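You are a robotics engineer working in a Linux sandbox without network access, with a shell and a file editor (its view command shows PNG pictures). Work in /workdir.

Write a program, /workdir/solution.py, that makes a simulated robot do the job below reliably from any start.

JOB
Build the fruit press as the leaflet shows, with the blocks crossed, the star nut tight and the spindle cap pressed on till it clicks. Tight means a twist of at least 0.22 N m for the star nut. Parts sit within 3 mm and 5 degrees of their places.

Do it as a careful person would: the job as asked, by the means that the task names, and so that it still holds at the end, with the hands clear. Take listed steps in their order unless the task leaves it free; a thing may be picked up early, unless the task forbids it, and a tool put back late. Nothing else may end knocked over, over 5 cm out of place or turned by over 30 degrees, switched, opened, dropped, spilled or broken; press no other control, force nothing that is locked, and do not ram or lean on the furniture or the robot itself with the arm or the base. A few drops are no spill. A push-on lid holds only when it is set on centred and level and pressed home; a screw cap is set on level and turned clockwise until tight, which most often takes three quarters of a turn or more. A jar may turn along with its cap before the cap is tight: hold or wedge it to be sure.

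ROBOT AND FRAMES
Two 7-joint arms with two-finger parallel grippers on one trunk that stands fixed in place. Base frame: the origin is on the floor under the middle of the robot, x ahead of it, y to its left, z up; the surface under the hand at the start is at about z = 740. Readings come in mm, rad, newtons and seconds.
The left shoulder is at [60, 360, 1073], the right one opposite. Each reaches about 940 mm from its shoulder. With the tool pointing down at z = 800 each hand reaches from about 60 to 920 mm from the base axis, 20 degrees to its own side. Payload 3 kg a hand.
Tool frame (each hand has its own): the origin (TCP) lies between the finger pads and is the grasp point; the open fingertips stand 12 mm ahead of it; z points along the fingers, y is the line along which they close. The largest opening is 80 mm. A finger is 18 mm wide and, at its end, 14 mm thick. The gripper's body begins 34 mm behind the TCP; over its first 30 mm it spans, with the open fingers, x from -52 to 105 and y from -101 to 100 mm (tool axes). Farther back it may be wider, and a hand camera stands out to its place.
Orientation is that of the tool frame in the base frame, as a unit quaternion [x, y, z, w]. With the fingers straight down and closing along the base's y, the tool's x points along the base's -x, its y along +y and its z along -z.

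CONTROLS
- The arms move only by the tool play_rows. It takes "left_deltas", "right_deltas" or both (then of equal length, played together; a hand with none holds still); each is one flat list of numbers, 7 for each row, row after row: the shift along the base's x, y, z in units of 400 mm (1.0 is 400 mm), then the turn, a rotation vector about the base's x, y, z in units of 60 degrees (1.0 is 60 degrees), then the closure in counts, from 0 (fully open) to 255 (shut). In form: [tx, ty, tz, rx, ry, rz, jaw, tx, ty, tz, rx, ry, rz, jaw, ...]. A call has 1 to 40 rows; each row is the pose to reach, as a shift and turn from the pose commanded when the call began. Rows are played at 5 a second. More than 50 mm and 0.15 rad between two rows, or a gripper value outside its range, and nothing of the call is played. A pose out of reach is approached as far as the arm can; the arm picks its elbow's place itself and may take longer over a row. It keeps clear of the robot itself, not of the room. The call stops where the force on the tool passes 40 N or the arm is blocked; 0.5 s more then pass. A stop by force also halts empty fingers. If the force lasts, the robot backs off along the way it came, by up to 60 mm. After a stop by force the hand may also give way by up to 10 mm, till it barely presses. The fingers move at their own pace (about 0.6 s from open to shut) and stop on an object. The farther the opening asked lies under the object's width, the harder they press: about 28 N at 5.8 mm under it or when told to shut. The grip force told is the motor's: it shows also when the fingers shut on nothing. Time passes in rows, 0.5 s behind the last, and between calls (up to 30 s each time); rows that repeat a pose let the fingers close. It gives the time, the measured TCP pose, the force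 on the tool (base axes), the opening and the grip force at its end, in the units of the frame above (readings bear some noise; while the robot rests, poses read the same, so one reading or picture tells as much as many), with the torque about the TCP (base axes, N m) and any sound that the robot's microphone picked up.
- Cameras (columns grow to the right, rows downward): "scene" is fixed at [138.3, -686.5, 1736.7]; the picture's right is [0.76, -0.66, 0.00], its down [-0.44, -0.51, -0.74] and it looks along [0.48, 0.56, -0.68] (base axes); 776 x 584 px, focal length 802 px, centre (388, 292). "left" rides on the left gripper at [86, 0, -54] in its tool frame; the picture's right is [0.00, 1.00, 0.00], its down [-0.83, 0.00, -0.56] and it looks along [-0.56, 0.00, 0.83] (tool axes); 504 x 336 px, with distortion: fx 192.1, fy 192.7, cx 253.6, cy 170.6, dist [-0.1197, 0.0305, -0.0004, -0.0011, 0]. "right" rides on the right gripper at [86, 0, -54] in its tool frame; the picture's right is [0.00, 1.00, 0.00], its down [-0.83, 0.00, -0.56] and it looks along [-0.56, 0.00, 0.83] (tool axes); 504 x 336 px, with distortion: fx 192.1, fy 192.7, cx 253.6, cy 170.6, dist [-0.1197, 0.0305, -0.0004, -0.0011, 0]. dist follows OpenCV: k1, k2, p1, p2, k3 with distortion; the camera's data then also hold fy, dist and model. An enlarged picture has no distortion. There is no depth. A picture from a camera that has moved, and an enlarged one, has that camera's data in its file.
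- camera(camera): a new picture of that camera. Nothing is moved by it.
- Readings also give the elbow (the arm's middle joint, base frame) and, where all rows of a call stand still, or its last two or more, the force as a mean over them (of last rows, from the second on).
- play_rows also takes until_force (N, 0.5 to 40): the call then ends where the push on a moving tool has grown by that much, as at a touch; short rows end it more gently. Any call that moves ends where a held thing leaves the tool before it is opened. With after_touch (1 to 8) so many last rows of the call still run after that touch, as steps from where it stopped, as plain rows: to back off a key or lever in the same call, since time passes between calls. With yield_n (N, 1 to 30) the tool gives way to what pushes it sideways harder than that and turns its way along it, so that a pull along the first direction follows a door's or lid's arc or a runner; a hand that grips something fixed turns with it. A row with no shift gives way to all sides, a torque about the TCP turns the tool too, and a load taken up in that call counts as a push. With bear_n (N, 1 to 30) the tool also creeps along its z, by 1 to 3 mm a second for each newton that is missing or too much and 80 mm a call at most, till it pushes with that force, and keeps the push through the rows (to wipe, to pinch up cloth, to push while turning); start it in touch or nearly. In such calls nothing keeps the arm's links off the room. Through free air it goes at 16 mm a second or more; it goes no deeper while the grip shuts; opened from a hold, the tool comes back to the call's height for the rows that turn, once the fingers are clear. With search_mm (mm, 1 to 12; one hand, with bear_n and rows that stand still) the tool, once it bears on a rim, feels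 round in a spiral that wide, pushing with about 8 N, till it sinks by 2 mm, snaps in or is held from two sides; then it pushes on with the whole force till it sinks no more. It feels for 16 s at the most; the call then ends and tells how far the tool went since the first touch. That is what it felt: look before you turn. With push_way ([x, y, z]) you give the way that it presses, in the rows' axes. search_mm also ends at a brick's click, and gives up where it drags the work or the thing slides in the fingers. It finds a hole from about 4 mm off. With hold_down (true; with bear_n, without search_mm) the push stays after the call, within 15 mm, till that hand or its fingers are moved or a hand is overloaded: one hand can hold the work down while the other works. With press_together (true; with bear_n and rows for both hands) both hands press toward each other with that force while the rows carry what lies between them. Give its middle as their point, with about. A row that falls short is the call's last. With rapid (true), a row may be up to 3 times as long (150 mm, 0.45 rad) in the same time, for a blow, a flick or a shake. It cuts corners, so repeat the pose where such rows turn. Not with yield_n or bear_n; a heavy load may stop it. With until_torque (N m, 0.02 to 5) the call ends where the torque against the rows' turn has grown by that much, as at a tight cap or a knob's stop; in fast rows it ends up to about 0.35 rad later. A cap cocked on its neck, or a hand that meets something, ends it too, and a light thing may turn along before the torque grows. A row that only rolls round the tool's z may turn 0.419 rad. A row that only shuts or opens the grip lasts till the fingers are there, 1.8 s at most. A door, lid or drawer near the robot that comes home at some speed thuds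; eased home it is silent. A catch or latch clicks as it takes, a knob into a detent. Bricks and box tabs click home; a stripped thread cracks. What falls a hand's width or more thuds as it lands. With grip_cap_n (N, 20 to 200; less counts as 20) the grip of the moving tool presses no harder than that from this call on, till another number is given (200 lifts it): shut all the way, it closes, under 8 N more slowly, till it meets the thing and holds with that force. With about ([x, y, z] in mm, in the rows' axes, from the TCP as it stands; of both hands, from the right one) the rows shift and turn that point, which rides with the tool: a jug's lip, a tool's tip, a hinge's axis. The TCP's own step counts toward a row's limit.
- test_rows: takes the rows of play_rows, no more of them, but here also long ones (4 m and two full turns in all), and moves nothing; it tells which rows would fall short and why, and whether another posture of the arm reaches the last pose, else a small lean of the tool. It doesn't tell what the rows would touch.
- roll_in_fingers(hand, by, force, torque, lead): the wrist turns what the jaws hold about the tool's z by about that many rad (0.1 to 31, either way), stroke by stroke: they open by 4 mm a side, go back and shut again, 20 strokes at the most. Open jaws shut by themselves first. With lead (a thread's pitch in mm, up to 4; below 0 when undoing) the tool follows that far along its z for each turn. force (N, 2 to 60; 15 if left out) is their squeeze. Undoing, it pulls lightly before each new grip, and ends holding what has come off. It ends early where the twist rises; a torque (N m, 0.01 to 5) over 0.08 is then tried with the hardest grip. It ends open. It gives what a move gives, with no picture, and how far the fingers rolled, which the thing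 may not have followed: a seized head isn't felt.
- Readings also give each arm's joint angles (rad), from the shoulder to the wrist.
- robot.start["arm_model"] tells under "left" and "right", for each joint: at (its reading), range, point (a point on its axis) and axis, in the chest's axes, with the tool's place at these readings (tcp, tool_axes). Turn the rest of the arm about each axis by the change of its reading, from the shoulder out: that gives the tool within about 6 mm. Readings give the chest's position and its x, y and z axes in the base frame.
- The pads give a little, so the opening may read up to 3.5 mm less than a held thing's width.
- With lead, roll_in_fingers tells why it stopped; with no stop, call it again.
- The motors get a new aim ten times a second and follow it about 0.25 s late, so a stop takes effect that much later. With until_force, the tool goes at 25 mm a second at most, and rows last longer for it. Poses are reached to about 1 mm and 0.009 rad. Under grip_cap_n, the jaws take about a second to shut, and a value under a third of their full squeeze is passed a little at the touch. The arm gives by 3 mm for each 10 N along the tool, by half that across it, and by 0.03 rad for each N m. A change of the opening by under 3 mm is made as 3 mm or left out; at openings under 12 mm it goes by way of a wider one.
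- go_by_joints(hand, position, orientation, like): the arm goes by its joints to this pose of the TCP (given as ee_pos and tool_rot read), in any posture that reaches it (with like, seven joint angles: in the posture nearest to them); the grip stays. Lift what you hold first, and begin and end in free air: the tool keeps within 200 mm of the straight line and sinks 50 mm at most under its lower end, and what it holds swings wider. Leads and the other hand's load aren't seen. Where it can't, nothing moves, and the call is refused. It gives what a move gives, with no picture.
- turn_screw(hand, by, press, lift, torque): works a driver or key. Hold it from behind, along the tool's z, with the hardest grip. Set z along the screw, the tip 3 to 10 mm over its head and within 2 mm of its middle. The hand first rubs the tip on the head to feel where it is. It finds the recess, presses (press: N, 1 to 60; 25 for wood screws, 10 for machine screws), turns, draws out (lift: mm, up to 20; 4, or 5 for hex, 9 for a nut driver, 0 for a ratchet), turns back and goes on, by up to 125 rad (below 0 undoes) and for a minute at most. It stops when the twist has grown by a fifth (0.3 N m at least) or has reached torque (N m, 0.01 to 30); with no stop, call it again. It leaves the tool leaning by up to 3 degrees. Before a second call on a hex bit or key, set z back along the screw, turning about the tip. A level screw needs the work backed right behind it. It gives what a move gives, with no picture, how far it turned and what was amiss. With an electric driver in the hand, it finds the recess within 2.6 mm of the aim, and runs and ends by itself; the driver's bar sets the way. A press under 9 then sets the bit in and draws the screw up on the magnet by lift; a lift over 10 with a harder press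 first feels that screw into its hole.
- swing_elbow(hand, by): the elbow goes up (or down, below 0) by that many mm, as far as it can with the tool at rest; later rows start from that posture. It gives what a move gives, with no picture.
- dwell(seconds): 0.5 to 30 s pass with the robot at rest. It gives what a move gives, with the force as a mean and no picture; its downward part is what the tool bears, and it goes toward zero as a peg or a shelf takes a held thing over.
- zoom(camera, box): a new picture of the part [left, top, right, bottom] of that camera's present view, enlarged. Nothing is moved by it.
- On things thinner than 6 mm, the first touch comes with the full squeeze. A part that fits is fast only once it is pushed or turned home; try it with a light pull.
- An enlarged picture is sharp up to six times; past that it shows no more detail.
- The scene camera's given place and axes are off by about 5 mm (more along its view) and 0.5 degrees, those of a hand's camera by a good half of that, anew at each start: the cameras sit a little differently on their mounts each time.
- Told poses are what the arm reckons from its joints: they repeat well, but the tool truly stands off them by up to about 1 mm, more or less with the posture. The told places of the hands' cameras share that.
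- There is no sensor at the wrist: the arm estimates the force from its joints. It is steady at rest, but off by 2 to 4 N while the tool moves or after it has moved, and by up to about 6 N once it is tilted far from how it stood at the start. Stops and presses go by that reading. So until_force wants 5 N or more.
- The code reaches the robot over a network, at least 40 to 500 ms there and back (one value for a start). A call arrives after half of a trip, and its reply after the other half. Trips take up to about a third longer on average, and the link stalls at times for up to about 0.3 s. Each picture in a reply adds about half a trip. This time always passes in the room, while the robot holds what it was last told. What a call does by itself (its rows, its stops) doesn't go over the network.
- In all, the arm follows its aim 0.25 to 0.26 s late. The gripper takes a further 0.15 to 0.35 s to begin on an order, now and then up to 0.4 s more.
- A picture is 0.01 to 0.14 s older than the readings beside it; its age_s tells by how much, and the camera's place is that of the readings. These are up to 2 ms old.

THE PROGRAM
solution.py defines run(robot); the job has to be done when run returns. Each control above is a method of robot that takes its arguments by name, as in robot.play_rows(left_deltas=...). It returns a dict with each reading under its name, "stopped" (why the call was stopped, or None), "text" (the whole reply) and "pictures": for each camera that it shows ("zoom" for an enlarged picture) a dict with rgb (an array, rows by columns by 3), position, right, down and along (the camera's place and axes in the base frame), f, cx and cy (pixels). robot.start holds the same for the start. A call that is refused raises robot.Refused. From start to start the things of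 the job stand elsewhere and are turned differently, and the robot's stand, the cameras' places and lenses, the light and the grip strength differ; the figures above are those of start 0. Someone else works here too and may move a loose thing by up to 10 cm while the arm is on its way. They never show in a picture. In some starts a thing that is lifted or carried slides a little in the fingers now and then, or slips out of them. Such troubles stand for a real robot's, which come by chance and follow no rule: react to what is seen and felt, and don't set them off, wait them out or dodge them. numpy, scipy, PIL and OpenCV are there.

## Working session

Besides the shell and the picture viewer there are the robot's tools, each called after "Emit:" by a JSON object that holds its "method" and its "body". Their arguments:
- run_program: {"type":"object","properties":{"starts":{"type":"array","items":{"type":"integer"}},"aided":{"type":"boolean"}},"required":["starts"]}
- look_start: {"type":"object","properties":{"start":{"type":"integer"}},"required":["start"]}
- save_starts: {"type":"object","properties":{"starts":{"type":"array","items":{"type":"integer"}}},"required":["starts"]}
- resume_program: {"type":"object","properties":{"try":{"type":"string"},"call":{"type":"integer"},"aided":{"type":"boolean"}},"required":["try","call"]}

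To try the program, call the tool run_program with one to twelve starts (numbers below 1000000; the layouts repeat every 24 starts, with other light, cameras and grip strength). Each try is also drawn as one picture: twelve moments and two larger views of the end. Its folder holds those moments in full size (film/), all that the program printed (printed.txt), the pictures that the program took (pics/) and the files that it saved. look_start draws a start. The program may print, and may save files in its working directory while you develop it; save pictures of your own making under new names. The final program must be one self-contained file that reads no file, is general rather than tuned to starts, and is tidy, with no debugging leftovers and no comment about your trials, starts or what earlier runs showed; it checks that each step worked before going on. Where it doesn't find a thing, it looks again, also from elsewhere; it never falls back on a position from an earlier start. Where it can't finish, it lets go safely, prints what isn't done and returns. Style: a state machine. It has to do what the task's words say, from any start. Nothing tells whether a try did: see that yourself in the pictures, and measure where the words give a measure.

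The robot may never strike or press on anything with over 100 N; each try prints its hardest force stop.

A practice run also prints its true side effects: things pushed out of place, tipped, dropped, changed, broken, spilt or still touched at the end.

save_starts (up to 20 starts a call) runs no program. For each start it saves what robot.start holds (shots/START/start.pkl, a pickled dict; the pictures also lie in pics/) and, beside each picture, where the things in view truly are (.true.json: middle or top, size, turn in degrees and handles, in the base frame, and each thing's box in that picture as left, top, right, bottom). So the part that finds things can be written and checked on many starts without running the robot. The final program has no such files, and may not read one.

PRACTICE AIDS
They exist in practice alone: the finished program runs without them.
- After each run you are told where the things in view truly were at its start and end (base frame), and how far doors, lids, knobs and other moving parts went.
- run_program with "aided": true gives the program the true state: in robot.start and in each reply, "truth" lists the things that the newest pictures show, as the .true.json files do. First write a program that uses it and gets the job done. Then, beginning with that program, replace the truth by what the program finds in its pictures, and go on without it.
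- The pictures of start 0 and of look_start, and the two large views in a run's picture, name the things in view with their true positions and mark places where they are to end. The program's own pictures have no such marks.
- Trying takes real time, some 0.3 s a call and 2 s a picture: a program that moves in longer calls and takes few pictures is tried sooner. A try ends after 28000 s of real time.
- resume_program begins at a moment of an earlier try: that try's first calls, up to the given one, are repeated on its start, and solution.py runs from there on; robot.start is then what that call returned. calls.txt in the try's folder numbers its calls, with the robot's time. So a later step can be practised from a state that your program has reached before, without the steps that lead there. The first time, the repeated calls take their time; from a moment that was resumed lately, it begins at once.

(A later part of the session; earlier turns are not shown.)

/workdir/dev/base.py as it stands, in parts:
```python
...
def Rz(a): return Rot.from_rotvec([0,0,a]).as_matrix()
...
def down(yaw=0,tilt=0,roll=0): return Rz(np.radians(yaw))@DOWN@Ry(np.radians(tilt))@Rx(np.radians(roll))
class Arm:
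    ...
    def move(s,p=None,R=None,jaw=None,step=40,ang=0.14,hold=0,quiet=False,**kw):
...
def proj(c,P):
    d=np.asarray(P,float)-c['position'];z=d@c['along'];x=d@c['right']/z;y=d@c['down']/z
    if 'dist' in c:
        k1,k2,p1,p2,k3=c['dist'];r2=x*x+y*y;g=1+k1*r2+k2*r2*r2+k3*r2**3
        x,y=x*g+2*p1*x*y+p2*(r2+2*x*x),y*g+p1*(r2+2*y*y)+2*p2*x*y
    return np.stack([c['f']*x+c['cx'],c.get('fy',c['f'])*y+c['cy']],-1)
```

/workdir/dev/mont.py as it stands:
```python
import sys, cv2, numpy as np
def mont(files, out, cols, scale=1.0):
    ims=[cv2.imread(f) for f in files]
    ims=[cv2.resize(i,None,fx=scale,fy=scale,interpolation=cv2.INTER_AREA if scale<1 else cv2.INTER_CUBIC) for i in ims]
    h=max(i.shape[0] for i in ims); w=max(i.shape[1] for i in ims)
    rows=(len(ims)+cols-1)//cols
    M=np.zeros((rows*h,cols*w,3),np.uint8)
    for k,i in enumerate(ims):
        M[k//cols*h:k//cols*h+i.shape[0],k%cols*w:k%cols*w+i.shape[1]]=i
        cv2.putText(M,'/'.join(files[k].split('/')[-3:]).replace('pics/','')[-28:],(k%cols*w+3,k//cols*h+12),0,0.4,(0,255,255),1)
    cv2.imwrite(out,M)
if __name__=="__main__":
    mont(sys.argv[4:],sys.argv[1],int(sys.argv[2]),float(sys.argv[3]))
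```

View /workdir/runs/004_start4/film.png

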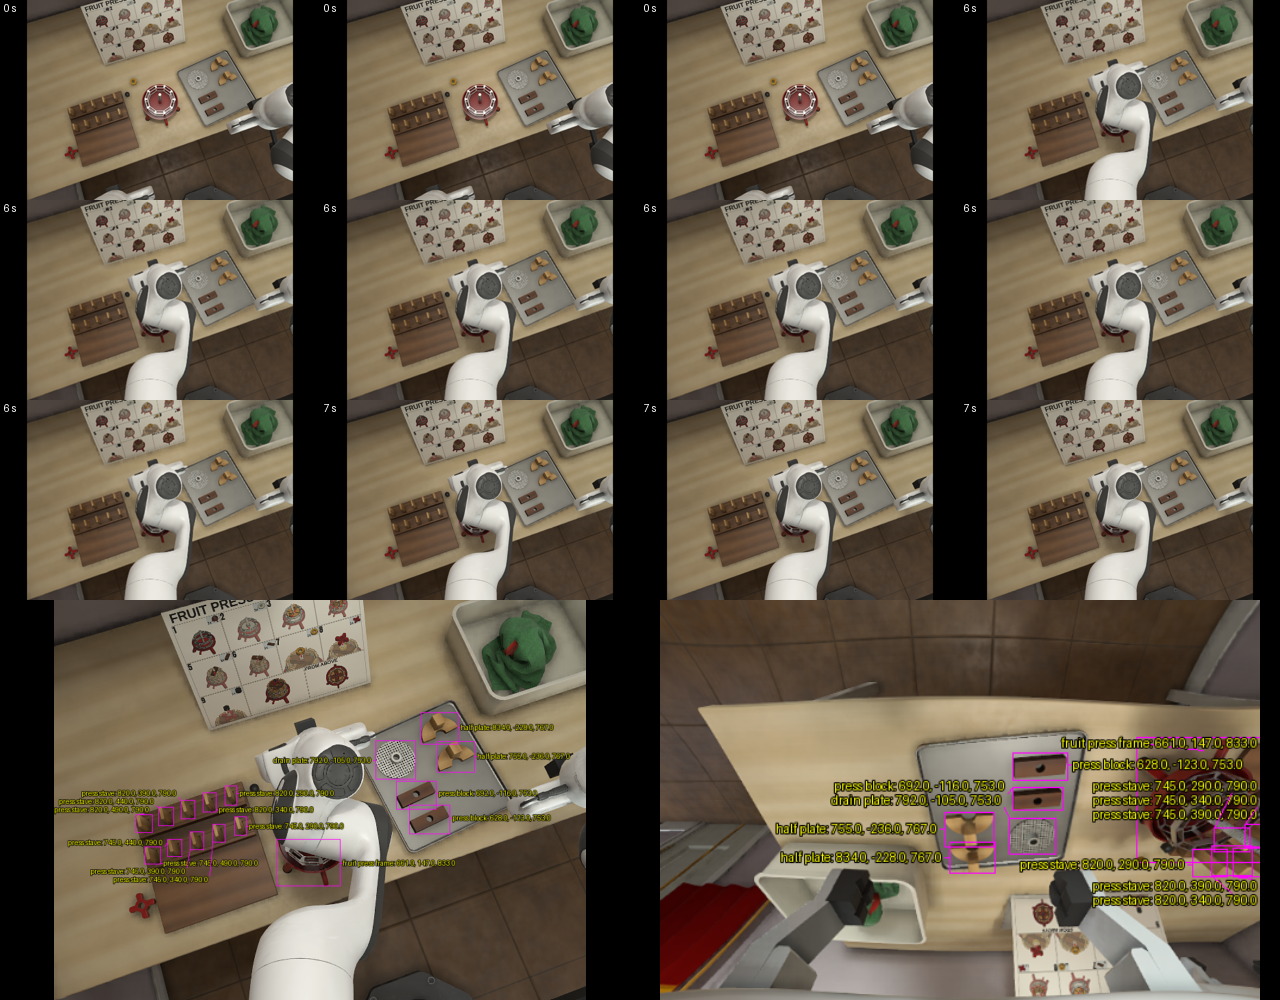

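```bash
cd /workdir; cat > dev/e1.py <<'EOF'
def run(robot):
    L=Arm(robot,'left');Rr=Arm(robot,'right')
    log=[]
    def frame(r):
        t=[t for t in r['truth'] if t['name']=='fruit press frame'][0]
        a=np.radians(t['yaw']+90)
        return np.array([t['centre'][0]+17*np.cos(a),t['centre'][1]+17*np.sin(a),840.]),t
    def shot(a,P,half,tag):
        c=robot.camera(camera=a.n); pc=c['pictures'][a.n]
        u,v=proj(pc,P)
        u=np.clip(u,half*1.5,504-half*1.5);v=np.clip(v,half,336-half)
        z=robot.zoom(camera=a.n,box=[int(u-half*1.5),int(v-half),int(u+half*1.5),int(v+half)])
        log.append((tag,a.n,np.array(c[a.n+'_ee_pos']) if a.n+'_ee_pos' in c else a.p.copy(),a.R.copy(),pc,z['pictures']['zoom'],c['truth']))
        print(tag,z['text'],z['pictures']['zoom']['rgb'].shape,list(c.keys()))
        return c
    F,t=frame(robot.start)
    Rr.move([550,-300,1050],down(0))
    L.move([F[0],F[1],1000],down(0),hold=2)
    c=shot(L,F,80,'a'); F,t=frame(c); print(F,t)
    for tag,yaw,tilt,dist in [('b',0,34,190),('c',-70,10,190),('d',80,10,190),('e',0,0,190),('f',0,-15,200),('g',40,25,170),('h',-40,25,170)]:
        R=down(yaw,tilt); cam=R@[86,0,-54]; al=R@[-0.56,0,0.83]
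        al=R@[-0.35,0,0.937]
        p=F+[0,0,20]-al*dist-cam
        p[2]=max(p[2],960)
        L.move(p,R,hold=2)
        shot(L,F,85,tag)
    # the hand seen from the side by the other hand
    L.move([620,130,1050],down(0))
    for tag,yaw in (('side0',0),('side90',90)):
        L.move([620,130 if yaw==0 else 100,1050],down(yaw),jaw=160,hold=3)
        R=down(90,-45)
        Rr.move([620,-130,1120],R,hold=2)
        shot(Rr,L.p+[0,0,40],60,tag)
        log[-1]=log[-1]+(L.p.copy(),L.R.copy())
    pickle.dump(log,open('log.pkl','wb'))
    import os; print(os.getcwd(),os.listdir('.'))
EOF
cat dev/base.py dev/e1.py > solution.py
```

```text
(no output)
```

Emit:
{"method": "run_program", "body": {"starts": [3], "aided": true}}

```text
start 3: the program ran to its end; ended at 42 s after 34 calls; force stops 0; side effects: none; picture: runs/005_start3/film.png
truly, at the start (base frame, mm): fruit press frame middle [726.0, -51.0, 833.0], turned -92.0 degrees; press stave middle [820.0, 340.0, 790.0], turned 0.0 degrees; press stave middle [820.0, 290.0, 790.0], turned 0.0 degrees; press stave middle [820.0, 240.0, 790.0], turned 0.0 degrees; press stave middle [820.0, 190.0, 790.0], turned 0.0 degrees; press stave middle [820.0, 140.0, 790.0], turned 0.0 degrees; press stave middle [745.0, 340.0, 790.0], turned 0.0 degrees; press stave middle [745.0, 290.0, 790.0], turned 0.0 degrees; press stave middle [745.0, 240.0, 790.0], turned 0.0 degrees; press stave middle [745.0, 190.0, 790.0], turned 0.0 degrees; press stave middle [745.0, 140.0, 790.0], turned 0.0 degrees; drain plate middle [809.0, -257.0, 753.0], turned -94.0 degrees; half plate middle [831.0, -385.0, 767.0], turned -94.0 degrees; press block middle [710.0, -251.0, 753.0], turned -94.0 degrees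; half plate middle [751.0, -380.0, 767.0], turned -94.0 degrees; press block middle [645.0, -247.0, 753.0], turned -94.0 degrees
truly, at the end (base frame, mm): fruit press frame middle [726.0, -51.0, 833.0], turned -92.0 degrees; press stave middle [820.0, 340.0, 790.0], turned 0.0 degrees; press stave middle [820.0, 290.0, 790.0], turned 0.0 degrees; press stave middle [820.0, 240.0, 790.0], turned 0.0 degrees; press stave middle [820.0, 190.0, 790.0], turned 0.0 degrees; press stave middle [820.0, 140.0, 790.0], turned 0.0 degrees; press stave middle [745.0, 340.0, 790.0], turned 0.0 degrees; press stave middle [745.0, 290.0, 790.0], turned 0.0 degrees; press stave middle [745.0, 240.0, 790.0], turned 0.0 degrees; press stave middle [745.0, 190.0, 790.0], turned 0.0 degrees; press stave middle [745.0, 140.0, 790.0], turned 0.0 degrees; drain plate middle [809.0, -257.0, 753.0], turned -94.0 degrees; half plate middle [831.0, -385.0, 767.0], turned -94.0 degrees; press block middle [710.0, -251.0, 753.0], turned -94.0 degrees; half plate middle [751.0, -380.0, 767.0], turned -94.0 degrees; press block middle [645.0, -247.0, 753.0], turned -94.0 degrees
n f, cx and cy of its own (332, 504, 3) ['stopped', 'text', 'taken', 'truth', 'pictures']
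left -> [762.5 -51.6 984. ] err [-87.19   0.49  39.77] [ 0.     -0.6011 -0.0041] F [-1.9, -0.9, -0.9] w 79.9 None q [0.794, 0.447, -0.201, 1.745, -0.532, 0.52, 1.037] t 18.1 real 2.2 []
e 1.74 times; it has an f, cx and cy of its own (332, 504, 3) ['stopped', 'text', 'taken', 'truth', 'pictures']
left -> [723.9 -51.6 993. ] err [-87.12   0.39  39.7 ] [-0.0017 -0.5939 -0.0023] F [-1.6, -0.4, 0.1] w 79.9 None q [1.068, 0.361, -0.471, 1.918, -1.075, 0.382, 1.597] t 19.9 real 1.1 []
f 1.74 times; it has an f, cx and cy of its own (332, 504, 3) ['stopped', 'text', 'taken', 'truth', 'pictures']
left -> [795.5  -7.6 960. ] err [-87.17   0.25  39.6 ] [ 0.3849 -0.4583 -0.0021] F [-0.7, 0.2, -1.0] w 79.9 None q [0.67, 0.67, -0.169, 1.3, -0.052, 1.124, 1.257] t 22.6 real 1.5 []
g 1.74 times; it has an f, cx and cy of its own (332, 504, 3) ['stopped', 'text', 'taken', 'truth', 'pictures']
left -> [795.5 -95.6 960. ] err [-86.77   0.63  39.7 ] [-0.3831 -0.4524  0.0007] F [-0.1, 0.9, 0.0] w 79.9 None q [0.517, 0.798, 0.148, 1.105, -0.103, 1.089, -0.045] t 26.0 real 2.0 []
h 1.73 times; it has an f, cx and cy of its own (332, 504, 3) ['stopped', 'text', 'taken', 'truth', 'pictures']
left -> [ 620.  130. 1050.] err [-87.8   0.4  38.8] [-0.0041 -0.603  -0.002 ] F [-0.8, -1.3, -0.3] w 79.9 None q [0.45, -0.269, 0.012, 2.496, -0.621, 0.435, 0.963] t 28.6 real 1.8 []
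left -> [ 620.  130. 1050.] err [-87.6   0.3  39.5] [-0.002  -0.6011  0.    ] F [-0.7, -2.0, 1.4] w 29.9 None q [0.45, -0.267, 0.014, 2.491, -0.618, 0.443, 0.963] t 30.8 real 1.4 []
right -> [ 620. -130. 1120.] err [ 0.3 -0.2  0.1] [-0.0005  0.0018 -0.0008] F [-1.7, 0.0, -0.7] w 79.9 None q [0.267, 0.072, -0.068, 1.974, 0.892, 1.108, -1.794] t 34.4 real 2.3 []
side0 2.51 times; it has an f, cx and cy of its own (332, 504, 3) ['stopped', 'text', 'taken', 'truth', 'pictures']
left -> [ 620.  100. 1050.] err [-87.8   0.7  39.5] [ 0.5988 -0.0014  0.0014] F [0.7, 0.4, -0.5] w 29.9 None q [-1.293, -1.115, 1.45, 1.794, 0.503, 1.59, 1.59] t 40.4 real 3.5 []
right -> [ 620. -130. 1120.] err [ 0.2 -0.1  0.2] [-0.0005  0.0018 -0.0008] F [-1.3, 0.4, -0.5] w 79.9 None q [0.267, 0.072, -0.068, 1.974, 0.892, 1.107, -1.792] t 41.6 real 1.2 []
side90 2.50 times; it has an f, cx and cy of its own (332, 504, 3) ['stopped', 'text', 'taken', 'truth', 'pictures']
/workdir/runs/005_start3 ['.link', 'solution.py', 'printed.txt', 'pics', 'log.pkl']
```

```bash
cd /workdir; cut -c1-260 runs/005_start3/printed.txt | head -14; python3 dev/mont.py dev/m.png 3 1 $(ls runs/005_start3/pics/*_zoom.png)
```

```text
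right -> [ 550. -300. 1050.] err [-0.4  0.1  0.3] [ 0.002 -0.004  0.   ] F [0.5, 1.6, 0.9] w 79.9 None q [0.084, -0.14, 0.037, 2.288, 0.007, 0.991, 0.117] t 1.2 real 1.3 []
left -> [ 743.   -51.6 1000. ] err [-1.49  0.59 -0.4 ] [-0.002 -0.004 -0.002] F [-0.2, 0.1, -0.5] w 79.9 None q [0.508, 1.134, 0.129, 0.461, -0.117, 1.545, 0.564] t 4.4 real 3.0 []
a 1.92 times; it has an f, cx and cy of its own (332, 504, 3) ['stopped', 'text', 'taken', 'truth', 'pictures']
[742.98964406 -51.59329144 840.        ] {'name': 'fruit press frame', 'centre': [726.0, -51.0, 833.0], 'size': [171.0, 204.0, 186.0], 'yaw': -92.0, 'tilt': 0, 'foot_top_z': [740.0, 926.0]}
left -> [828.5 -51.6 960. ] err [-87.21   0.69  39.7 ] [-0.0019 -0.5974  0.0006] F [-0.3, -0.2, -0.5] w 79.9 None q [0.508, 1.133, 0.129, 0.463, -0.117, 1.545, 0.564] t 5.6 real 0.6 []
b 1.79 times; it has an f, cx and cy of its own (332, 504, 3) ['stopped', 'text', 'taken', 'truth', 'pictures']
left -> [756.9 -89.9 978.8] err [-87.32   0.58  39.94] [-5.618e-01 -1.992e-01  2.000e-04] F [-0.8, -0.6, -0.7] w 79.9 None q [0.244, 0.576, 0.435, 1.562, 0.033, 0.707, -0.667] t 9.1 real 1.9 []
c 1.74 times; it has an f, cx and cy of its own (332, 504, 3) ['stopped', 'text', 'taken', 'truth', 'pictures']
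left -> [750.1 -11.5 978.8] err [-87.66   0.47  39.84] [ 0.5839 -0.1083 -0.0045] F [-0.7, -0.3, 0.3] w 79.9 None q [0.881, 0.714, -0.347, 1.199, -0.159, 1.433, 2.023] t 14.3 real 3.0 []
d 1.76 times; it has an f, cx and cy of its own (332, 504, 3) ['stopped', 'text', 'taken', 'truth', 'pictures']
left -> [762.5 -51.6 984. ] err [-87.19   0.49  39.77] [ 0.     -0.6011 -0.0041] F [-1.9, -0.9, -0.9] w 79.9 None q [0.794, 0.447, -0.201, 1.745, -0.532, 0.52, 1.037] t 18.1 real 2.2 []
e 1.74 times; it has an f, cx and cy of its own (332, 504, 3) ['stopped', 'text', 'taken', 'truth', 'pictures']
left -> [723.9 -51.6 993. ] err [-87.12   0.39  39.7 ] [-0.0017 -0.5939 -0.0023] F [-1.6, -0.4, 0.1] w 79.9 None q [1.068, 0.361, -0.471, 1.918, -1.075, 0.382, 1.597] t 19.9 real 1.1 []
f 1.74 times; it has an f, cx and cy of its own (332, 504, 3) ['stopped', 'text', 'taken', 'truth', 'pictures']
```

View /workdir/dev/m.png

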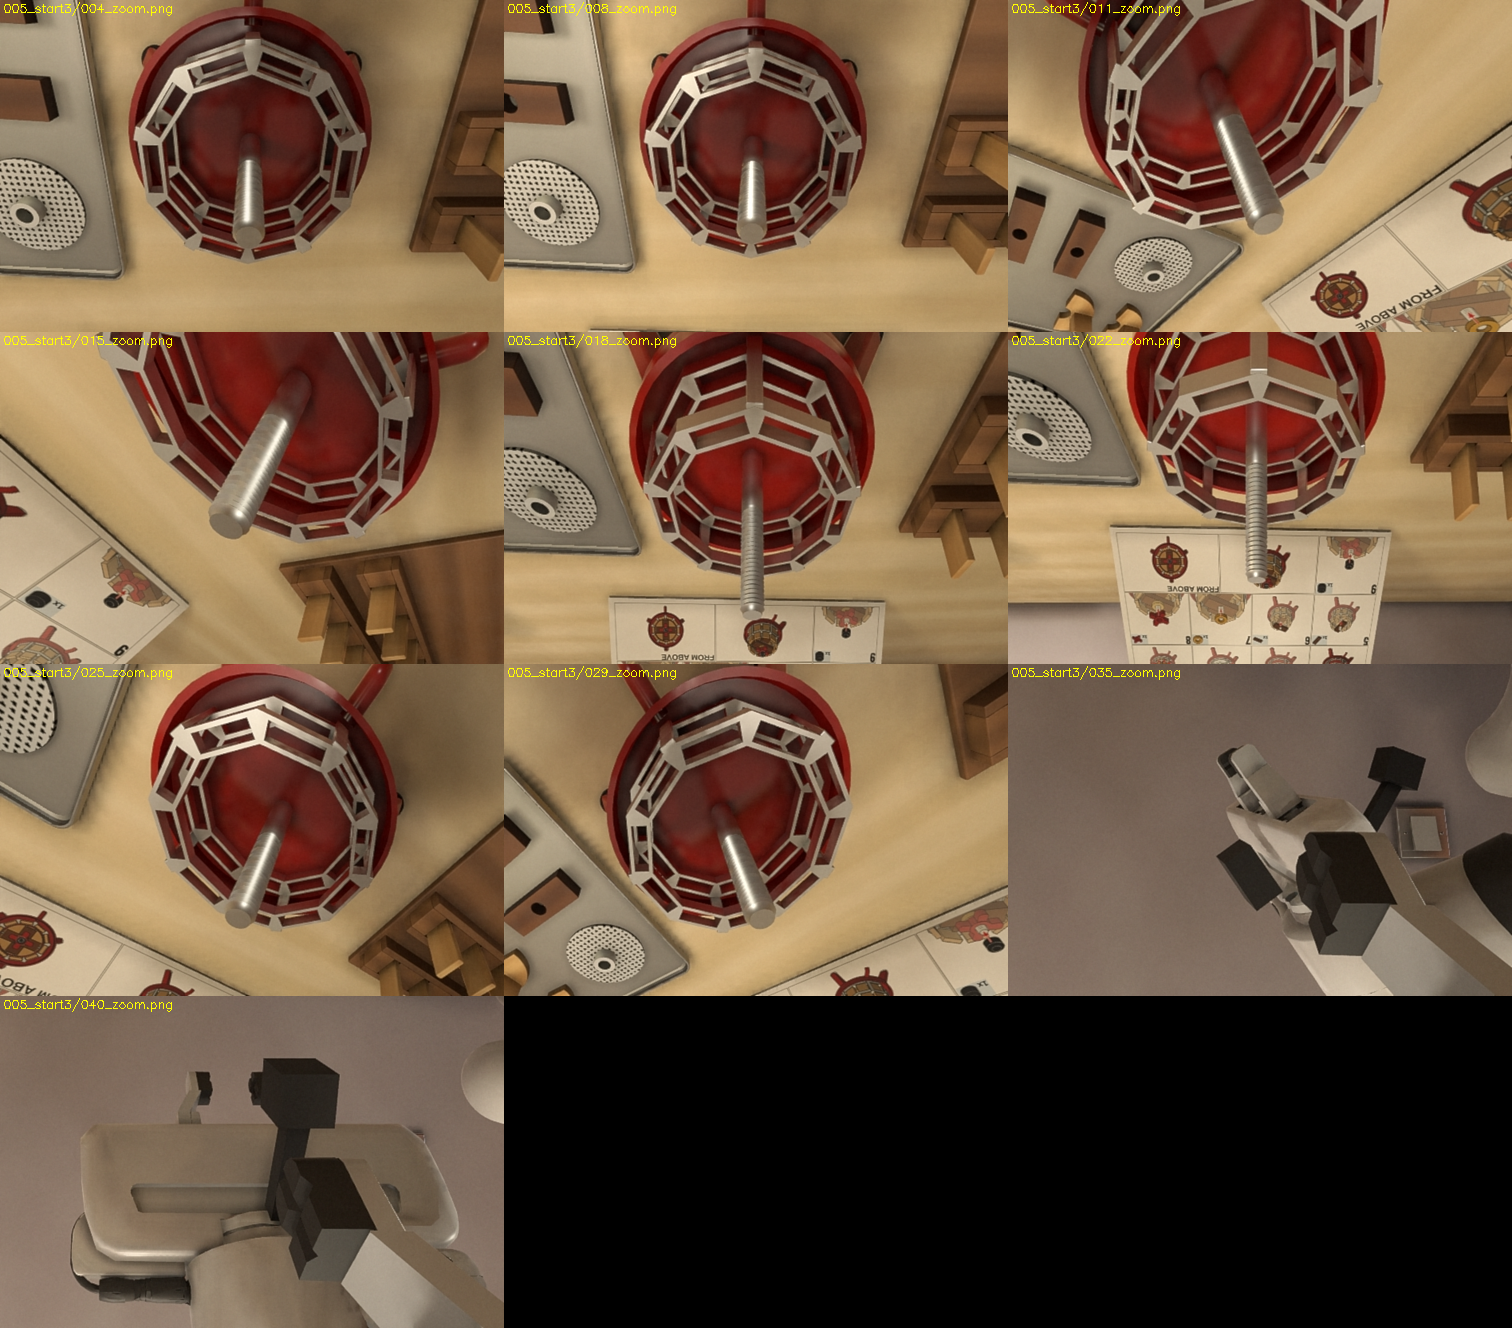

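```bash
cd /workdir; cat > dev/tools.py <<'EOF'
import json,cv2,numpy as np,pickle,sys
sys.path.insert(0,'/workdir/dev')
from base import *
def load(path):
    c=json.load(open(path.replace('.png','')+'.json'))
    for k in ('position','right','down','along'): c[k]=np.array(c[k],float)
    c['rgb']=cv2.imread(path.replace('.png','')+'.png')[:,:,::-1].copy()
    return c
def rect(c,ctr,z,half,s,yaw=0):
    n=int(2*half*s); g=(np.arange(n)+.5)/s-half
    X,Y=np.meshgrid(g,-g)
    P=np.stack([X,Y,0*X],-1)@Rz(np.radians(yaw)).T+[ctr[0],ctr[1],z]
    uv=proj(c,P).astype(np.float32)-0.5
    return cv2.remap(c['rgb'],uv[...,0],uv[...,1],cv2.INTER_CUBIC)
def grid(im,half,s,step=10):
    im=im.copy();o=im.copy()
    for v in np.arange(-int(half/step)*step,half,step):
        p=int(round((v+half)*s))
        cv2.line(o,(p,0),(p,im.shape[0]),(0,255,255),1);cv2.line(o,(0,p),(im.shape[1],p),(0,255,255),1)
    im=cv2.addWeighted(im,.7,o,.3,0)
    for v in np.arange(-int(half/step)*step,half,step):
        p=int(round((v+half)*s))
        cv2.putText(im,str(int(v)),(p+2,12),0,.4,(255,255,255),1);cv2.putText(im,str(int(-v)),(2,p-2),0,.4,(255,255,255),1)
    return im
def save(n,im): cv2.imwrite('/workdir/dev/'+n,im[:,:,::-1])
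def tri(obs):
    A=np.zeros((3,3));b=np.zeros(3)
    for c,u,v in obs:
        d=c['along']+c['right']*(u-c['cx'])/c['f']+c['down']*(v-c['cy'])/c['f'];d/=np.linalg.norm(d)
        M=np.eye(3)-np.outer(d,d);A+=M;b+=M@c['position']
    return np.linalg.solve(A,b)
EOF
python3 - <<'EOF'
import sys; sys.path.insert(0,'dev')
from tools import *
d='runs/005_start3/pics/'
a,e,f,g,h=[load(d+n+'_zoom') for n in ('004','018','022','025','029')]
print(a['f'],a['cx'],a['cy'])
print('spindle top',tri([(a,249,236),(e,752-504,611-332),(f,1257-1008,581-332),(g,238,915-664),(h,761-504,916-664)]))
print('ring corner near',tri([(a,253,41),(e,754-504,404-332),(f,1259-1008,371-332)]))
c=load('runs/003_start4/pics/013_zoom')
im=rect(c,[743,107.4],845,100,6,-92)
save('m.png',grid(im,100,6))
EOF
```

```text
368.1 252.4 254.2
spindle top [728.80336641 -53.2683455  929.78365476]
ring corner near [669.5769951  -51.76025533 857.37779419]
```

View /workdir/dev/m.png

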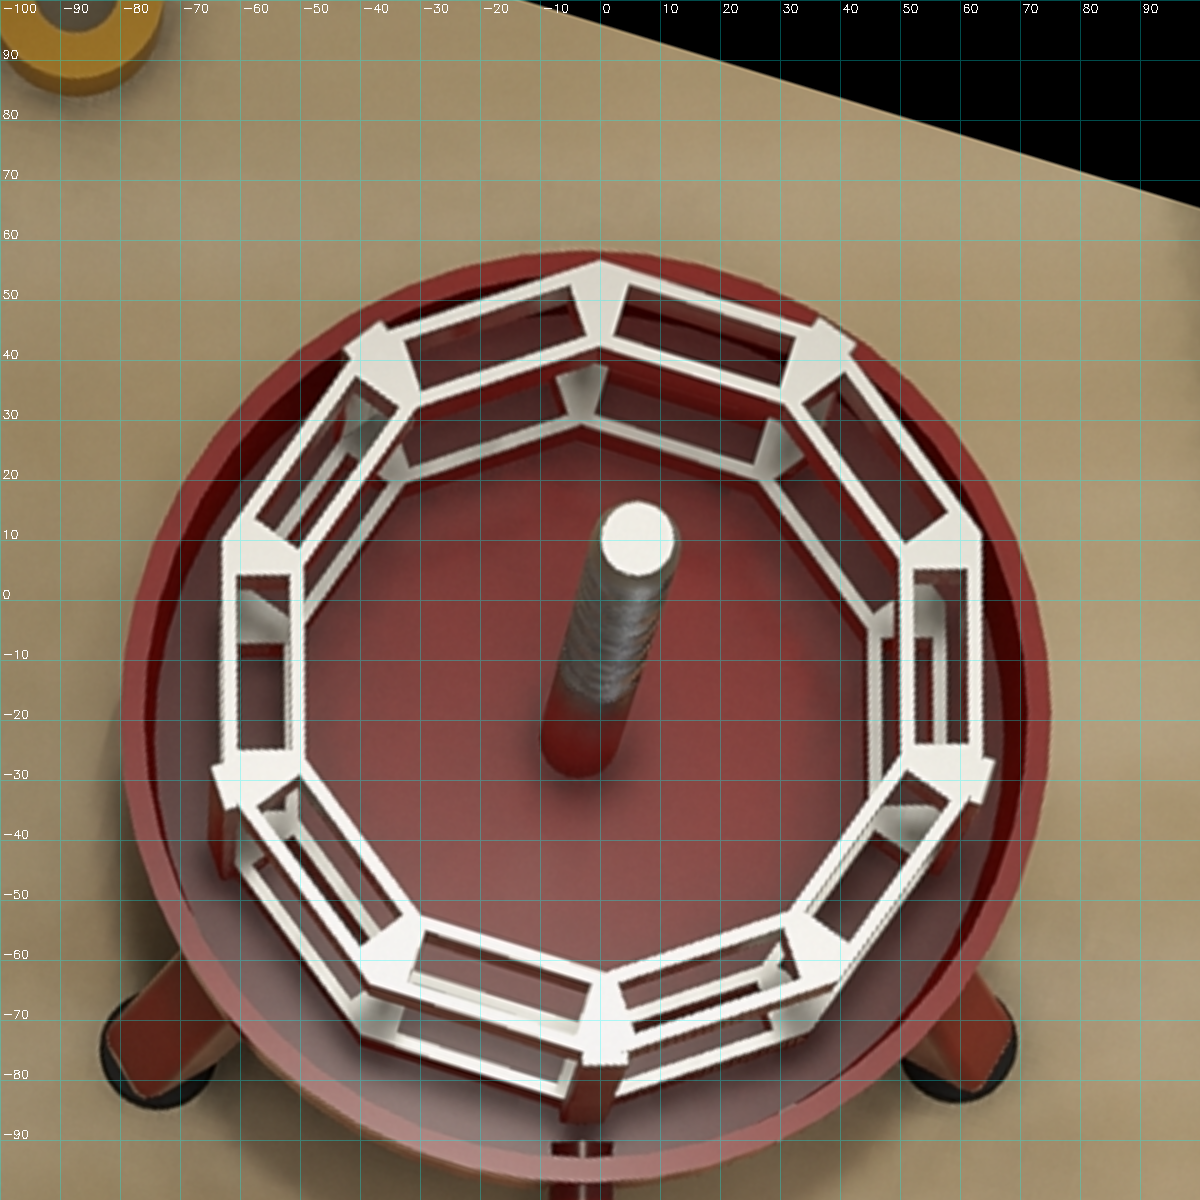

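```bash
cd /workdir; cat > dev/gfit.py <<'EOF'
# geometry survey by edge fitting (development only)
from tools import *
from scipy.optimize import least_squares
from scipy.ndimage import map_coordinates
class Shape:
    def __init__(s): s.seg=[];s.arc=[];s.sil=[];s.sol=[]
    def loop(s,poly,z,n=6,closed=True):
        P=[np.array([*p,z]) for p in poly]
        for a,b in zip(P,P[1:]+P[:1] if closed else P[1:]): s.seg.append((a,b,n))
    def upright(s,poly,z0,z1,n=4):
        for p in poly: s.seg.append((np.array([*p,z0]),np.array([*p,z1]),n))
    def solid(s,poly,z0,z1):
        p=np.array(poly,float);e=np.roll(p,-1,0)-p;n=np.stack([e[:,1],-e[:,0]],1);n/=np.linalg.norm(n,axis=1)[:,None]
        if ((p.mean(0)-p[0])@n[0])>0:n=-n
        N=np.vstack([np.c_[n,np.zeros(len(n))],[0,0,1],[0,0,-1]]);d=np.r_[(n*p).sum(1),z1,-z0]
        s.sol.append((N,d))
    def circle(s,r,z,n=40,a0=0,a1=2*np.pi,c=(0,0)): s.arc.append((r,z,n,a0,a1,c))
    def cyl(s,r,z0,z1,n=10): s.sil.append((r,z0,z1,n))
    def disc(s,r,z0,z1):
        a=np.arange(32)*2*np.pi/32; s.solid(np.c_[r*np.cos(a),r*np.sin(a)],z0,z1)
    def tube(s,r0,r1,z0,z1,n=24,a0=0,a1=2*np.pi):
        A=np.linspace(a0,a1,n+1)
        for a,b in zip(A,A[1:]):
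            k=r0/np.cos((b-a)/2)
            s.solid([(k*np.cos(a),k*np.sin(a)),(r1*np.cos(a),r1*np.sin(a)),(r1*np.cos(b),r1*np.sin(b)),(k*np.cos(b),k*np.sin(b))],z0,z1)
    def samples(s,eye):
        P=[];T=[]
        for a,b,n in s.seg:
            t=(np.arange(n)+1)/(n+1);P.append(a+t[:,None]*(b-a));T.append(np.tile((b-a)/np.linalg.norm(b-a),(n,1)))
        for r,z,n,a0,a1,c in s.arc:
            a=a0+(np.arange(n)+.5)/n*(a1-a0);P.append(np.c_[c[0]+r*np.cos(a),c[1]+r*np.sin(a),np.full(n,z)]);T.append(np.c_[-np.sin(a),np.cos(a),0*a])
        for r,z0,z1,n in s.sil:
            b=np.arctan2(eye[1],eye[0]);w=np.arccos(min(1,r/np.hypot(*eye[:2])))
            for a in (b+w,b-w):
                P.append(np.c_[np.full(n,r*np.cos(a)),np.full(n,r*np.sin(a)),np.linspace(z0,z1,n+2)[1:-1]]);T.append(np.tile([0,0,1.],(n,1)))
        return np.vstack(P),np.vstack(T)
    def visible(s,P,eye,eps=0.25):
        ok=np.ones(len(P),bool);D=eye-P
        for N,d in s.sol:
            a=(d-eps)-P@N.T;b=D@N.T
            with np.errstate(divide='ignore',invalid='ignore'):t=a/b
            hi=np.where(b>0,t,np.inf).min(1);lo=np.where(b<0,t,-np.inf).max(1)
            ok&=~((np.maximum(lo,0)<np.minimum(hi,1)))
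        return ok
def corrected(c,m):
    C=np.stack([c['right'],c['down'],c['along']],1)
    C2=C@Rot.from_rotvec(m[3:]).as_matrix()
    o=dict(c);o['position']=c['position']+C@m[:3];o['right'],o['down'],o['along']=C2.T
    return o
def search(c,uv,nrm,rng):
    im=c.setdefault('fl',cv2.GaussianBlur(c['rgb'].astype(np.float32),(0,0),0.6))
    t=np.arange(-rng-1,rng+1.01,0.5);tg=np.c_[-nrm[:,1],nrm[:,0]]
    pr=0
    for o in (-1.5,0,1.5):
        g=(uv[:,None]+t[None,:,None]*nrm[:,None]+o*tg[:,None]-0.5).astype(np.float32)
        pr=pr+cv2.remap(im,g[...,0],g[...,1],cv2.INTER_CUBIC,borderMode=cv2.BORDER_REPLICATE)/3
    G=np.linalg.norm(pr[:,2:]-pr[:,:-2],axis=2);t=t[1:-1]
    pk=(G[:,1:-1]>=G[:,:-2])&(G[:,1:-1]>G[:,2:])
    sc=np.where(pk,np.minimum(G[:,1:-1],25)*np.exp(-.5*(t[1:-1]/(0.7*rng))**2),0)
    k=sc.argmax(1)+1;i=np.arange(len(k))
    a,b,cc=G[i,k-1],G[i,k],G[i,k+1]
    off=t[k]+0.5*np.clip(0.5*(a-cc)/np.minimum(a-2*b+cc,-1e-6),-.5,.5)
    return off,np.where(sc.max(1)>0,b,0)
def bundle(build,geo,free,views,poses,cams,rngs=(6,4,3,2,2),prior=None,thr=4,fixz=True,verbose=True):
    """views: (pic, poseidx, camidx); poses: [x,y,z,yaw]; cams: 6-vectors"""
    geo=dict(geo);poses=np.array(poses,float);cams=np.array(cams,float)
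    def unpack(x):
        g=dict(geo);g.update(zip(free,x[:len(free)]));k=len(free)
        return g,x[k:k+poses.size].reshape(poses.shape),x[k+poses.size:].reshape(cams.shape)
    def pts(x):
        g,ps,cs=unpack(x);sh=build(g);out=[]
        for c,pi,ci in views:
            cc=corrected(c,cs[ci]);R=Rz(ps[pi][3]);eye=R.T@(cc['position']-ps[pi][:3])
            P,T=sh.samples(eye);out.append((cc,P,T,R,ps[pi][:3],eye))
        return sh,out
    x=np.r_[[geo[k] for k in free],poses.ravel(),cams.ravel()];x0=x.copy()
    sig=np.r_[[3.]*len(free),np.tile([30,30,0.01 if fixz else 3,1],len(poses)),np.tile([5,5,5,.01,.01,.01] if prior is None else prior,len(cams))]
    x0[len(free)+poses.size:]=0
    for rng in rngs:
        sh,out=pts(x);obs=[]
        for (c,_,_),(cc,P,T,R,p,eye) in zip(views,out):
            uv=proj(cc,P@R.T+p);d=proj(cc,(P+.1*T)@R.T+p)-uv;d/=np.linalg.norm(d,axis=1)[:,None];n=np.c_[d[:,1],-d[:,0]]
            h,w=c['rgb'].shape[:2]
            vis=sh.visible(P,eye)&(uv[:,0]>4)&(uv[:,1]>4)&(uv[:,0]<w-4)&(uv[:,1]<h-4)
            off,st=search(c,uv,n,rng);ok=vis&(st>thr)
            obs.append((ok,n,(uv*n).sum(1)+off,np.minimum(st/20,1)**.5,vis))
        def res(x):
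            _,out=pts(x)
            return np.concatenate([(((proj(cc,P@R.T+p)*n).sum(1)-q)*w)[ok] for (cc,P,T,R,p,eye),(ok,n,q,w,_) in zip(out,obs)])
        for it in range(3):
            r=res(x);J=np.stack([(res(x+np.eye(len(x))[k]*1e-4)-r)/1e-4 for k in range(len(x))],1) if it==0 else J
            w=1/(1+(r/(rng/5))**2)
            H=J.T@(J*w[:,None])/.25+np.diag(1/sig**2);x=x-np.linalg.solve(H,J.T@(w*r)/.25+(x-x0)/sig**2)
        if verbose:print('rng',rng,'n',len(r),'med',np.median(abs(r)).round(3))
    g,ps,cs=unpack(x);sd=np.sqrt(np.diag(np.linalg.inv(H)))
    if verbose:print({k:(round(float(g[k]),2),round(float(s),2)) for k,s in zip(free,sd)});print(ps.round(3));print(cs.round(4))
    sh,out=pts(x);ims=[]
    for (c,_,_),(cc,P,T,R,p,eye),o in zip(views,out,obs):
        S=2;im=cv2.resize(c['rgb'],None,fx=S,fy=S,interpolation=cv2.INTER_CUBIC);uv=proj(cc,P@R.T+p)
        e=abs((uv*o[1]).sum(1)-o[2])
        for (u,v),ok,vi,ee in zip(uv,o[0],o[4],e):
            if vi:cv2.circle(im,(int((u*S-.5)*16),int((v*S-.5)*16)),20,(0,255,0) if ok and ee<.6 else (0,128,255),-1,cv2.LINE_AA,4)
        ims.append(im)
    return g,ps,cs,ims
def rot2(p,a): return [(x*np.cos(a)-y*np.sin(a),x*np.sin(a)+y*np.cos(a)) for x,y in p]
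def frame(g):
    s=Shape();tn=np.tan(np.pi/10)
    for z0,z1 in ((g['zt0'],g['zt1']),(g['zl0'],g['zl1'])):
        for k in range(10):
            a=k*np.pi/5;ri,ro,s0,s1,h=g['ri'],g['ro'],g['s0'],g['s1'],g['sh']
            for r in (ri,ro):
                for z in (z0,z1): s.loop(rot2([(r,-r*tn),(r,r*tn)],a),z,6,False)
            s.loop(rot2([(s0,-h),(s0,h)],a),z1,5,False);s.loop(rot2([(s1,-h),(s1,h)],a),z1,5,False)
            s.loop(rot2([(s0,h),(s1,h)],a),z1,3,False);s.loop(rot2([(s0,-h),(s1,-h)],a),z1,3,False)
            s.solid(rot2([(ri,-ri*tn),(s0,-s0*tn),(s0,s0*tn),(ri,ri*tn)],a),z0,z1)
            s.solid(rot2([(s1,-s1*tn),(ro,-ro*tn),(ro,ro*tn),(s1,s1*tn)],a),z0,z1)
            s.solid(rot2([(s0,h),(s1,h)],a)+rot2([(s1,-h),(s0,-h)],a+np.pi/5),z0,z1)
    for k in range(5):
        a=-np.pi/2+k*2*np.pi/5;p=rot2([(62,-g['uw']),(g['ur'],-g['uw']),(g['ur'],g['uw']),(62,g['uw'])],a)
        s.solid(p,g['zf'],g['zt1']);s.upright(p[1:3],g['zl1'],g['zt0']);s.loop(p[1:3],g['zt1'],2,False)
    s.circle(g['po'],g['zp']);s.circle(g['pi'],g['zp']);s.tube(g['pi'],g['po'],g['zf'],g['zp'],30);s.disc(g['po'],g['zf']-8,g['zf'])
    s.circle(g['st'],g['zs'],16);s.cyl(g['sr'],g['zf']+30,g['zs']-3,14);s.disc(g['sr']-.2,g['zf'],g['zs']-1.5)
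    return s
GEO=dict(ri=50,ro=63.4,s0=52.1,s1=61.2,sh=14.6,zt1=114,zt0=104,zl1=74,zl0=66,zf=66,uw=4,ur=68,po=78,pi=74.5,zp=84,st=6,sr=7,zs=186)
EOF
cat > dev/g1.py <<'EOF'
from gfit import *
d='/workdir/runs/005_start3/pics/'
V=[(load(d+n+'_zoom'),0,0) for n in ('004','011','015','018','022','025','029')]
g=dict(GEO)
def top(g):
    s=frame(g); s.seg=[e for e in s.seg if e[0][2]==g['zt1']]; s.arc=s.arc[2:]; return s
g,ps,cs,ims=bundle(top,g,['zt1'],V,[[728,-53,740,np.radians(-92)]],[[0]*6],rngs=(10,8,6,4,3,2))
g,ps,cs,ims=bundle(frame,g,[k for k in g if k not in('zf','zs')],V,ps,cs,rngs=(8,6,4,3,2,2))
save('m.png',np.vstack([np.hstack([ims[0],ims[3]]),np.hstack([ims[4],ims[5]])]))
EOF
cd dev; time python3 g1.py
```

```text
rng 10 n 2042 med 2.382
rng 8 n 2002 med 2.059
rng 6 n 1951 med 1.754
rng 4 n 1817 med 1.295
rng 3 n 1666 med 0.992
rng 2 n 1444 med 0.722
{'zt1': (113.81, 0.07)}
[[728.063 -53.735 740.     -1.601]]
[[-0.735  -3.7536 -2.2356 -0.0174  0.0042 -0.0071]]
rng 8 n 4166 med 2.014
rng 6 n 4103 med 1.59
rng 4 n 3860 med 1.124
rng 3 n 3598 med 0.858
rng 2 n 3161 med 0.629
rng 2 n 3159 med 0.62
{'ri': (50.52, 0.17), 'ro': (64.25, 0.21), 's0': (53.2, 0.18), 's1': (61.53, 0.21), 'sh': (15.28, 0.06), 'zt1': (112.85, 0.19), 'zt0': (103.48, 0.23), 'zl1': (74.52, 0.32), 'zl0': (69.2, 0.35), 'uw': (4.53, 0.09), 'ur': (68.64, 0.23), 'po': (76.19, 0.25), 'pi': (76.17, 0.25), 'zp': (84.05, 0.3), 'st': (6.63, 0.05), 'sr': (6.69, 0.03)}
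[[729.001 -55.886 740.     -1.614]]
[[-3.2727e+00 -3.3880e+00 -3.9825e+00 -1.7800e-02  2.3000e-03  5.6000e-03]]
real	0m7.218s
user	0m7.585s
sys	0m0.275s
```

View /workdir/dev/m.png

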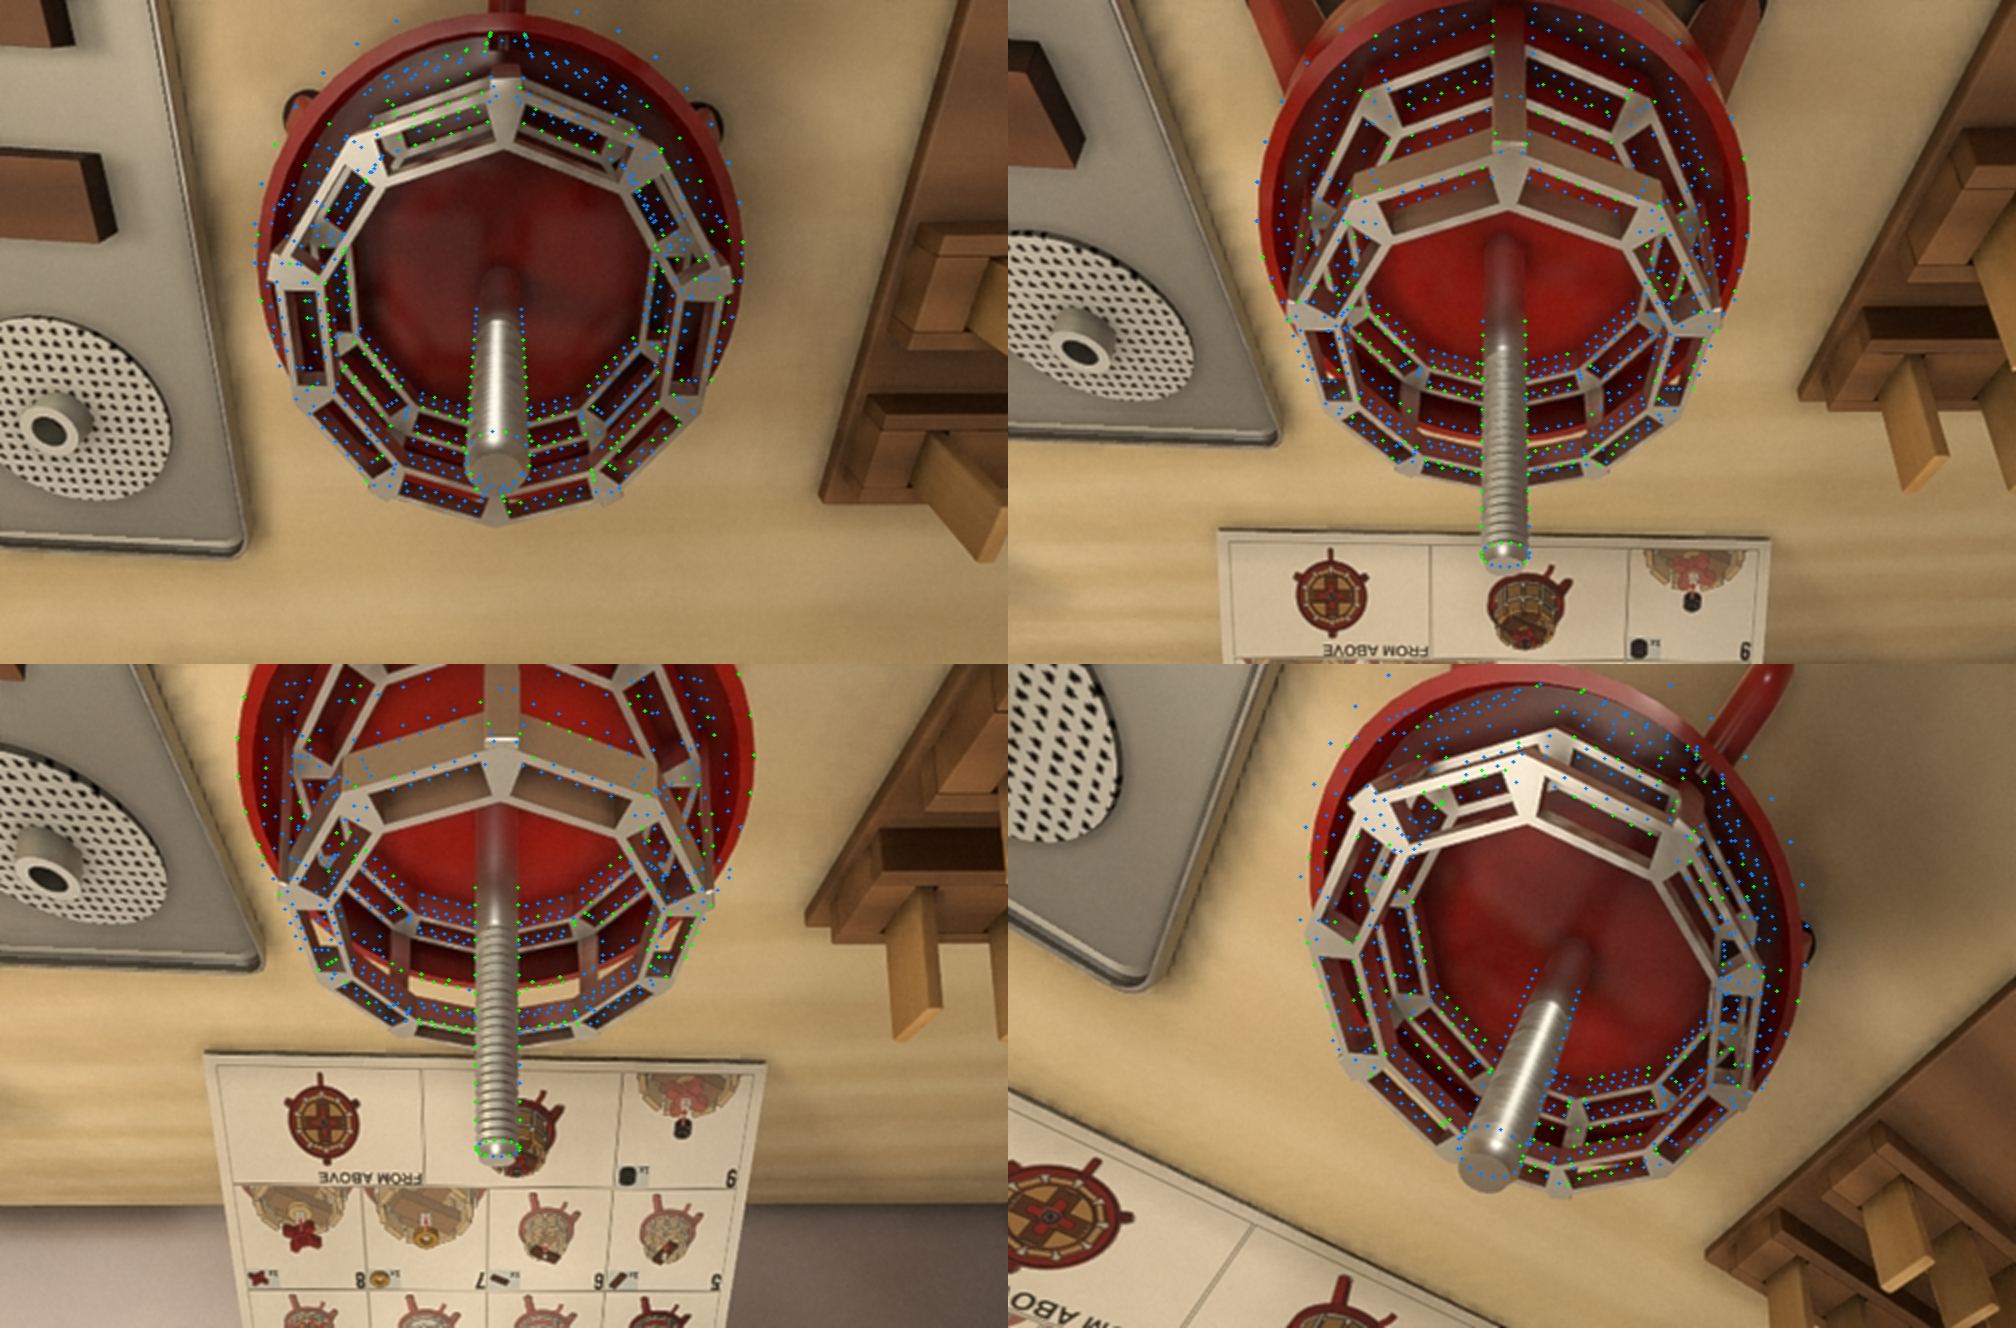

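```bash
cd /workdir/dev; python3 - <<'EOF'
from gfit import *
d='/workdir/runs/005_start3/pics/'
a,e,f,g=[load(d+n+'_zoom') for n in ('004','018','022','025')]
A=lambda u,v:(a,u/2,v/2);E=lambda u,v:(e,(u-1008)/2,v/2);F=lambda u,v:(f,u/2,(v-664)/2);G=lambda u,v:(g,(u-1008)/2,(v-664)/2)
for n,o in dict(near=[A(507,150),E(1506,206),F(501,800)],l=[A(385,185),E(1385,234),F(383,828)],r=[A(625,190),E(1627,240),F(615,830)],top=[A(497,468),E(1504,566),F(497,1162),G(1484,1172)],upr=[A(507,78),E(1510,143),F(502,739)]).items():
    P=tri(o);print(n,P.round(1),[(proj(c,P)-[u,v]).round(1) for c,u,v in o])
for c in (a,e,f): print({k:v for k,v in c.items() if k!='rgb'})
EOF
```

```text
near [683.8 -52.  857. ] [array([-1.9, -0.4]), array([1.3, 1.4]), array([ 0.6, -1. ])]
l [691.6 -82.3 856.5] [array([-1.9, -0.8]), array([2.2, 2.3]), array([-0.5, -1.8])]
r [693.1 -22.2 856.4] [array([-1.2, -0.4]), array([-1. ,  1.3]), array([ 2.2, -0.8])]
top [729.2 -52.9 930.7] [array([ 0.5, -0.2]), array([1.2, 1. ]), array([1.2, 0. ]), array([-3.1, -2.9])]
upr [668.8 -51.5 857.8] [array([-1. , -0.1]), array([0. , 0.2]), array([ 1. , -0.1])]
{'position': array([ 654.9,  -51.3, 1053.2]), 'right': array([ 0.0021,  1.    , -0.0012]), 'down': array([ 0.8251, -0.001 ,  0.5649]), 'along': array([ 0.5649, -0.0022, -0.8251]), 'f': 368.1, 'cx': 252.4, 'cy': 254.2, 'age_s': 0.018}
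{'position': array([ 573.3,  -51.4, 1019.5]), 'right': array([0.0051, 1.    , 0.0018]), 'down': array([ 0.3646, -0.0036,  0.9311]), 'along': array([ 0.9311, -0.0041, -0.3646]), 'f': 333.4, 'cx': 250.9, 'cy': 332.6, 'age_s': 0.031}
{'position': array([ 539.4,  -51.5, 1002.7]), 'right': array([ 3.9e-03,  1.0e+00, -1.0e-04]), 'down': array([ 1.168e-01, -4.000e-04,  9.931e-01]), 'along': array([ 0.9931, -0.004 , -0.1168]), 'f': 333.4, 'cx': 250.9, 'cy': 332.6, 'age_s': 0.034}
```

```bash
cd /workdir/dev; python3 - <<'EOF'
from gfit import *
d='/workdir/runs/005_start3/pics/'
ims=[]
for n in ('004','011','015','018','022','025'):
    c=load(d+n+'_zoom'); ims.append(grid(rect(c,[730,-52],854,85,3.5,-92),85,3.5))
save('m.png',np.vstack([np.hstack(ims[:3]),np.hstack(ims[3:])]))
EOF
```

```text
(no output)
```

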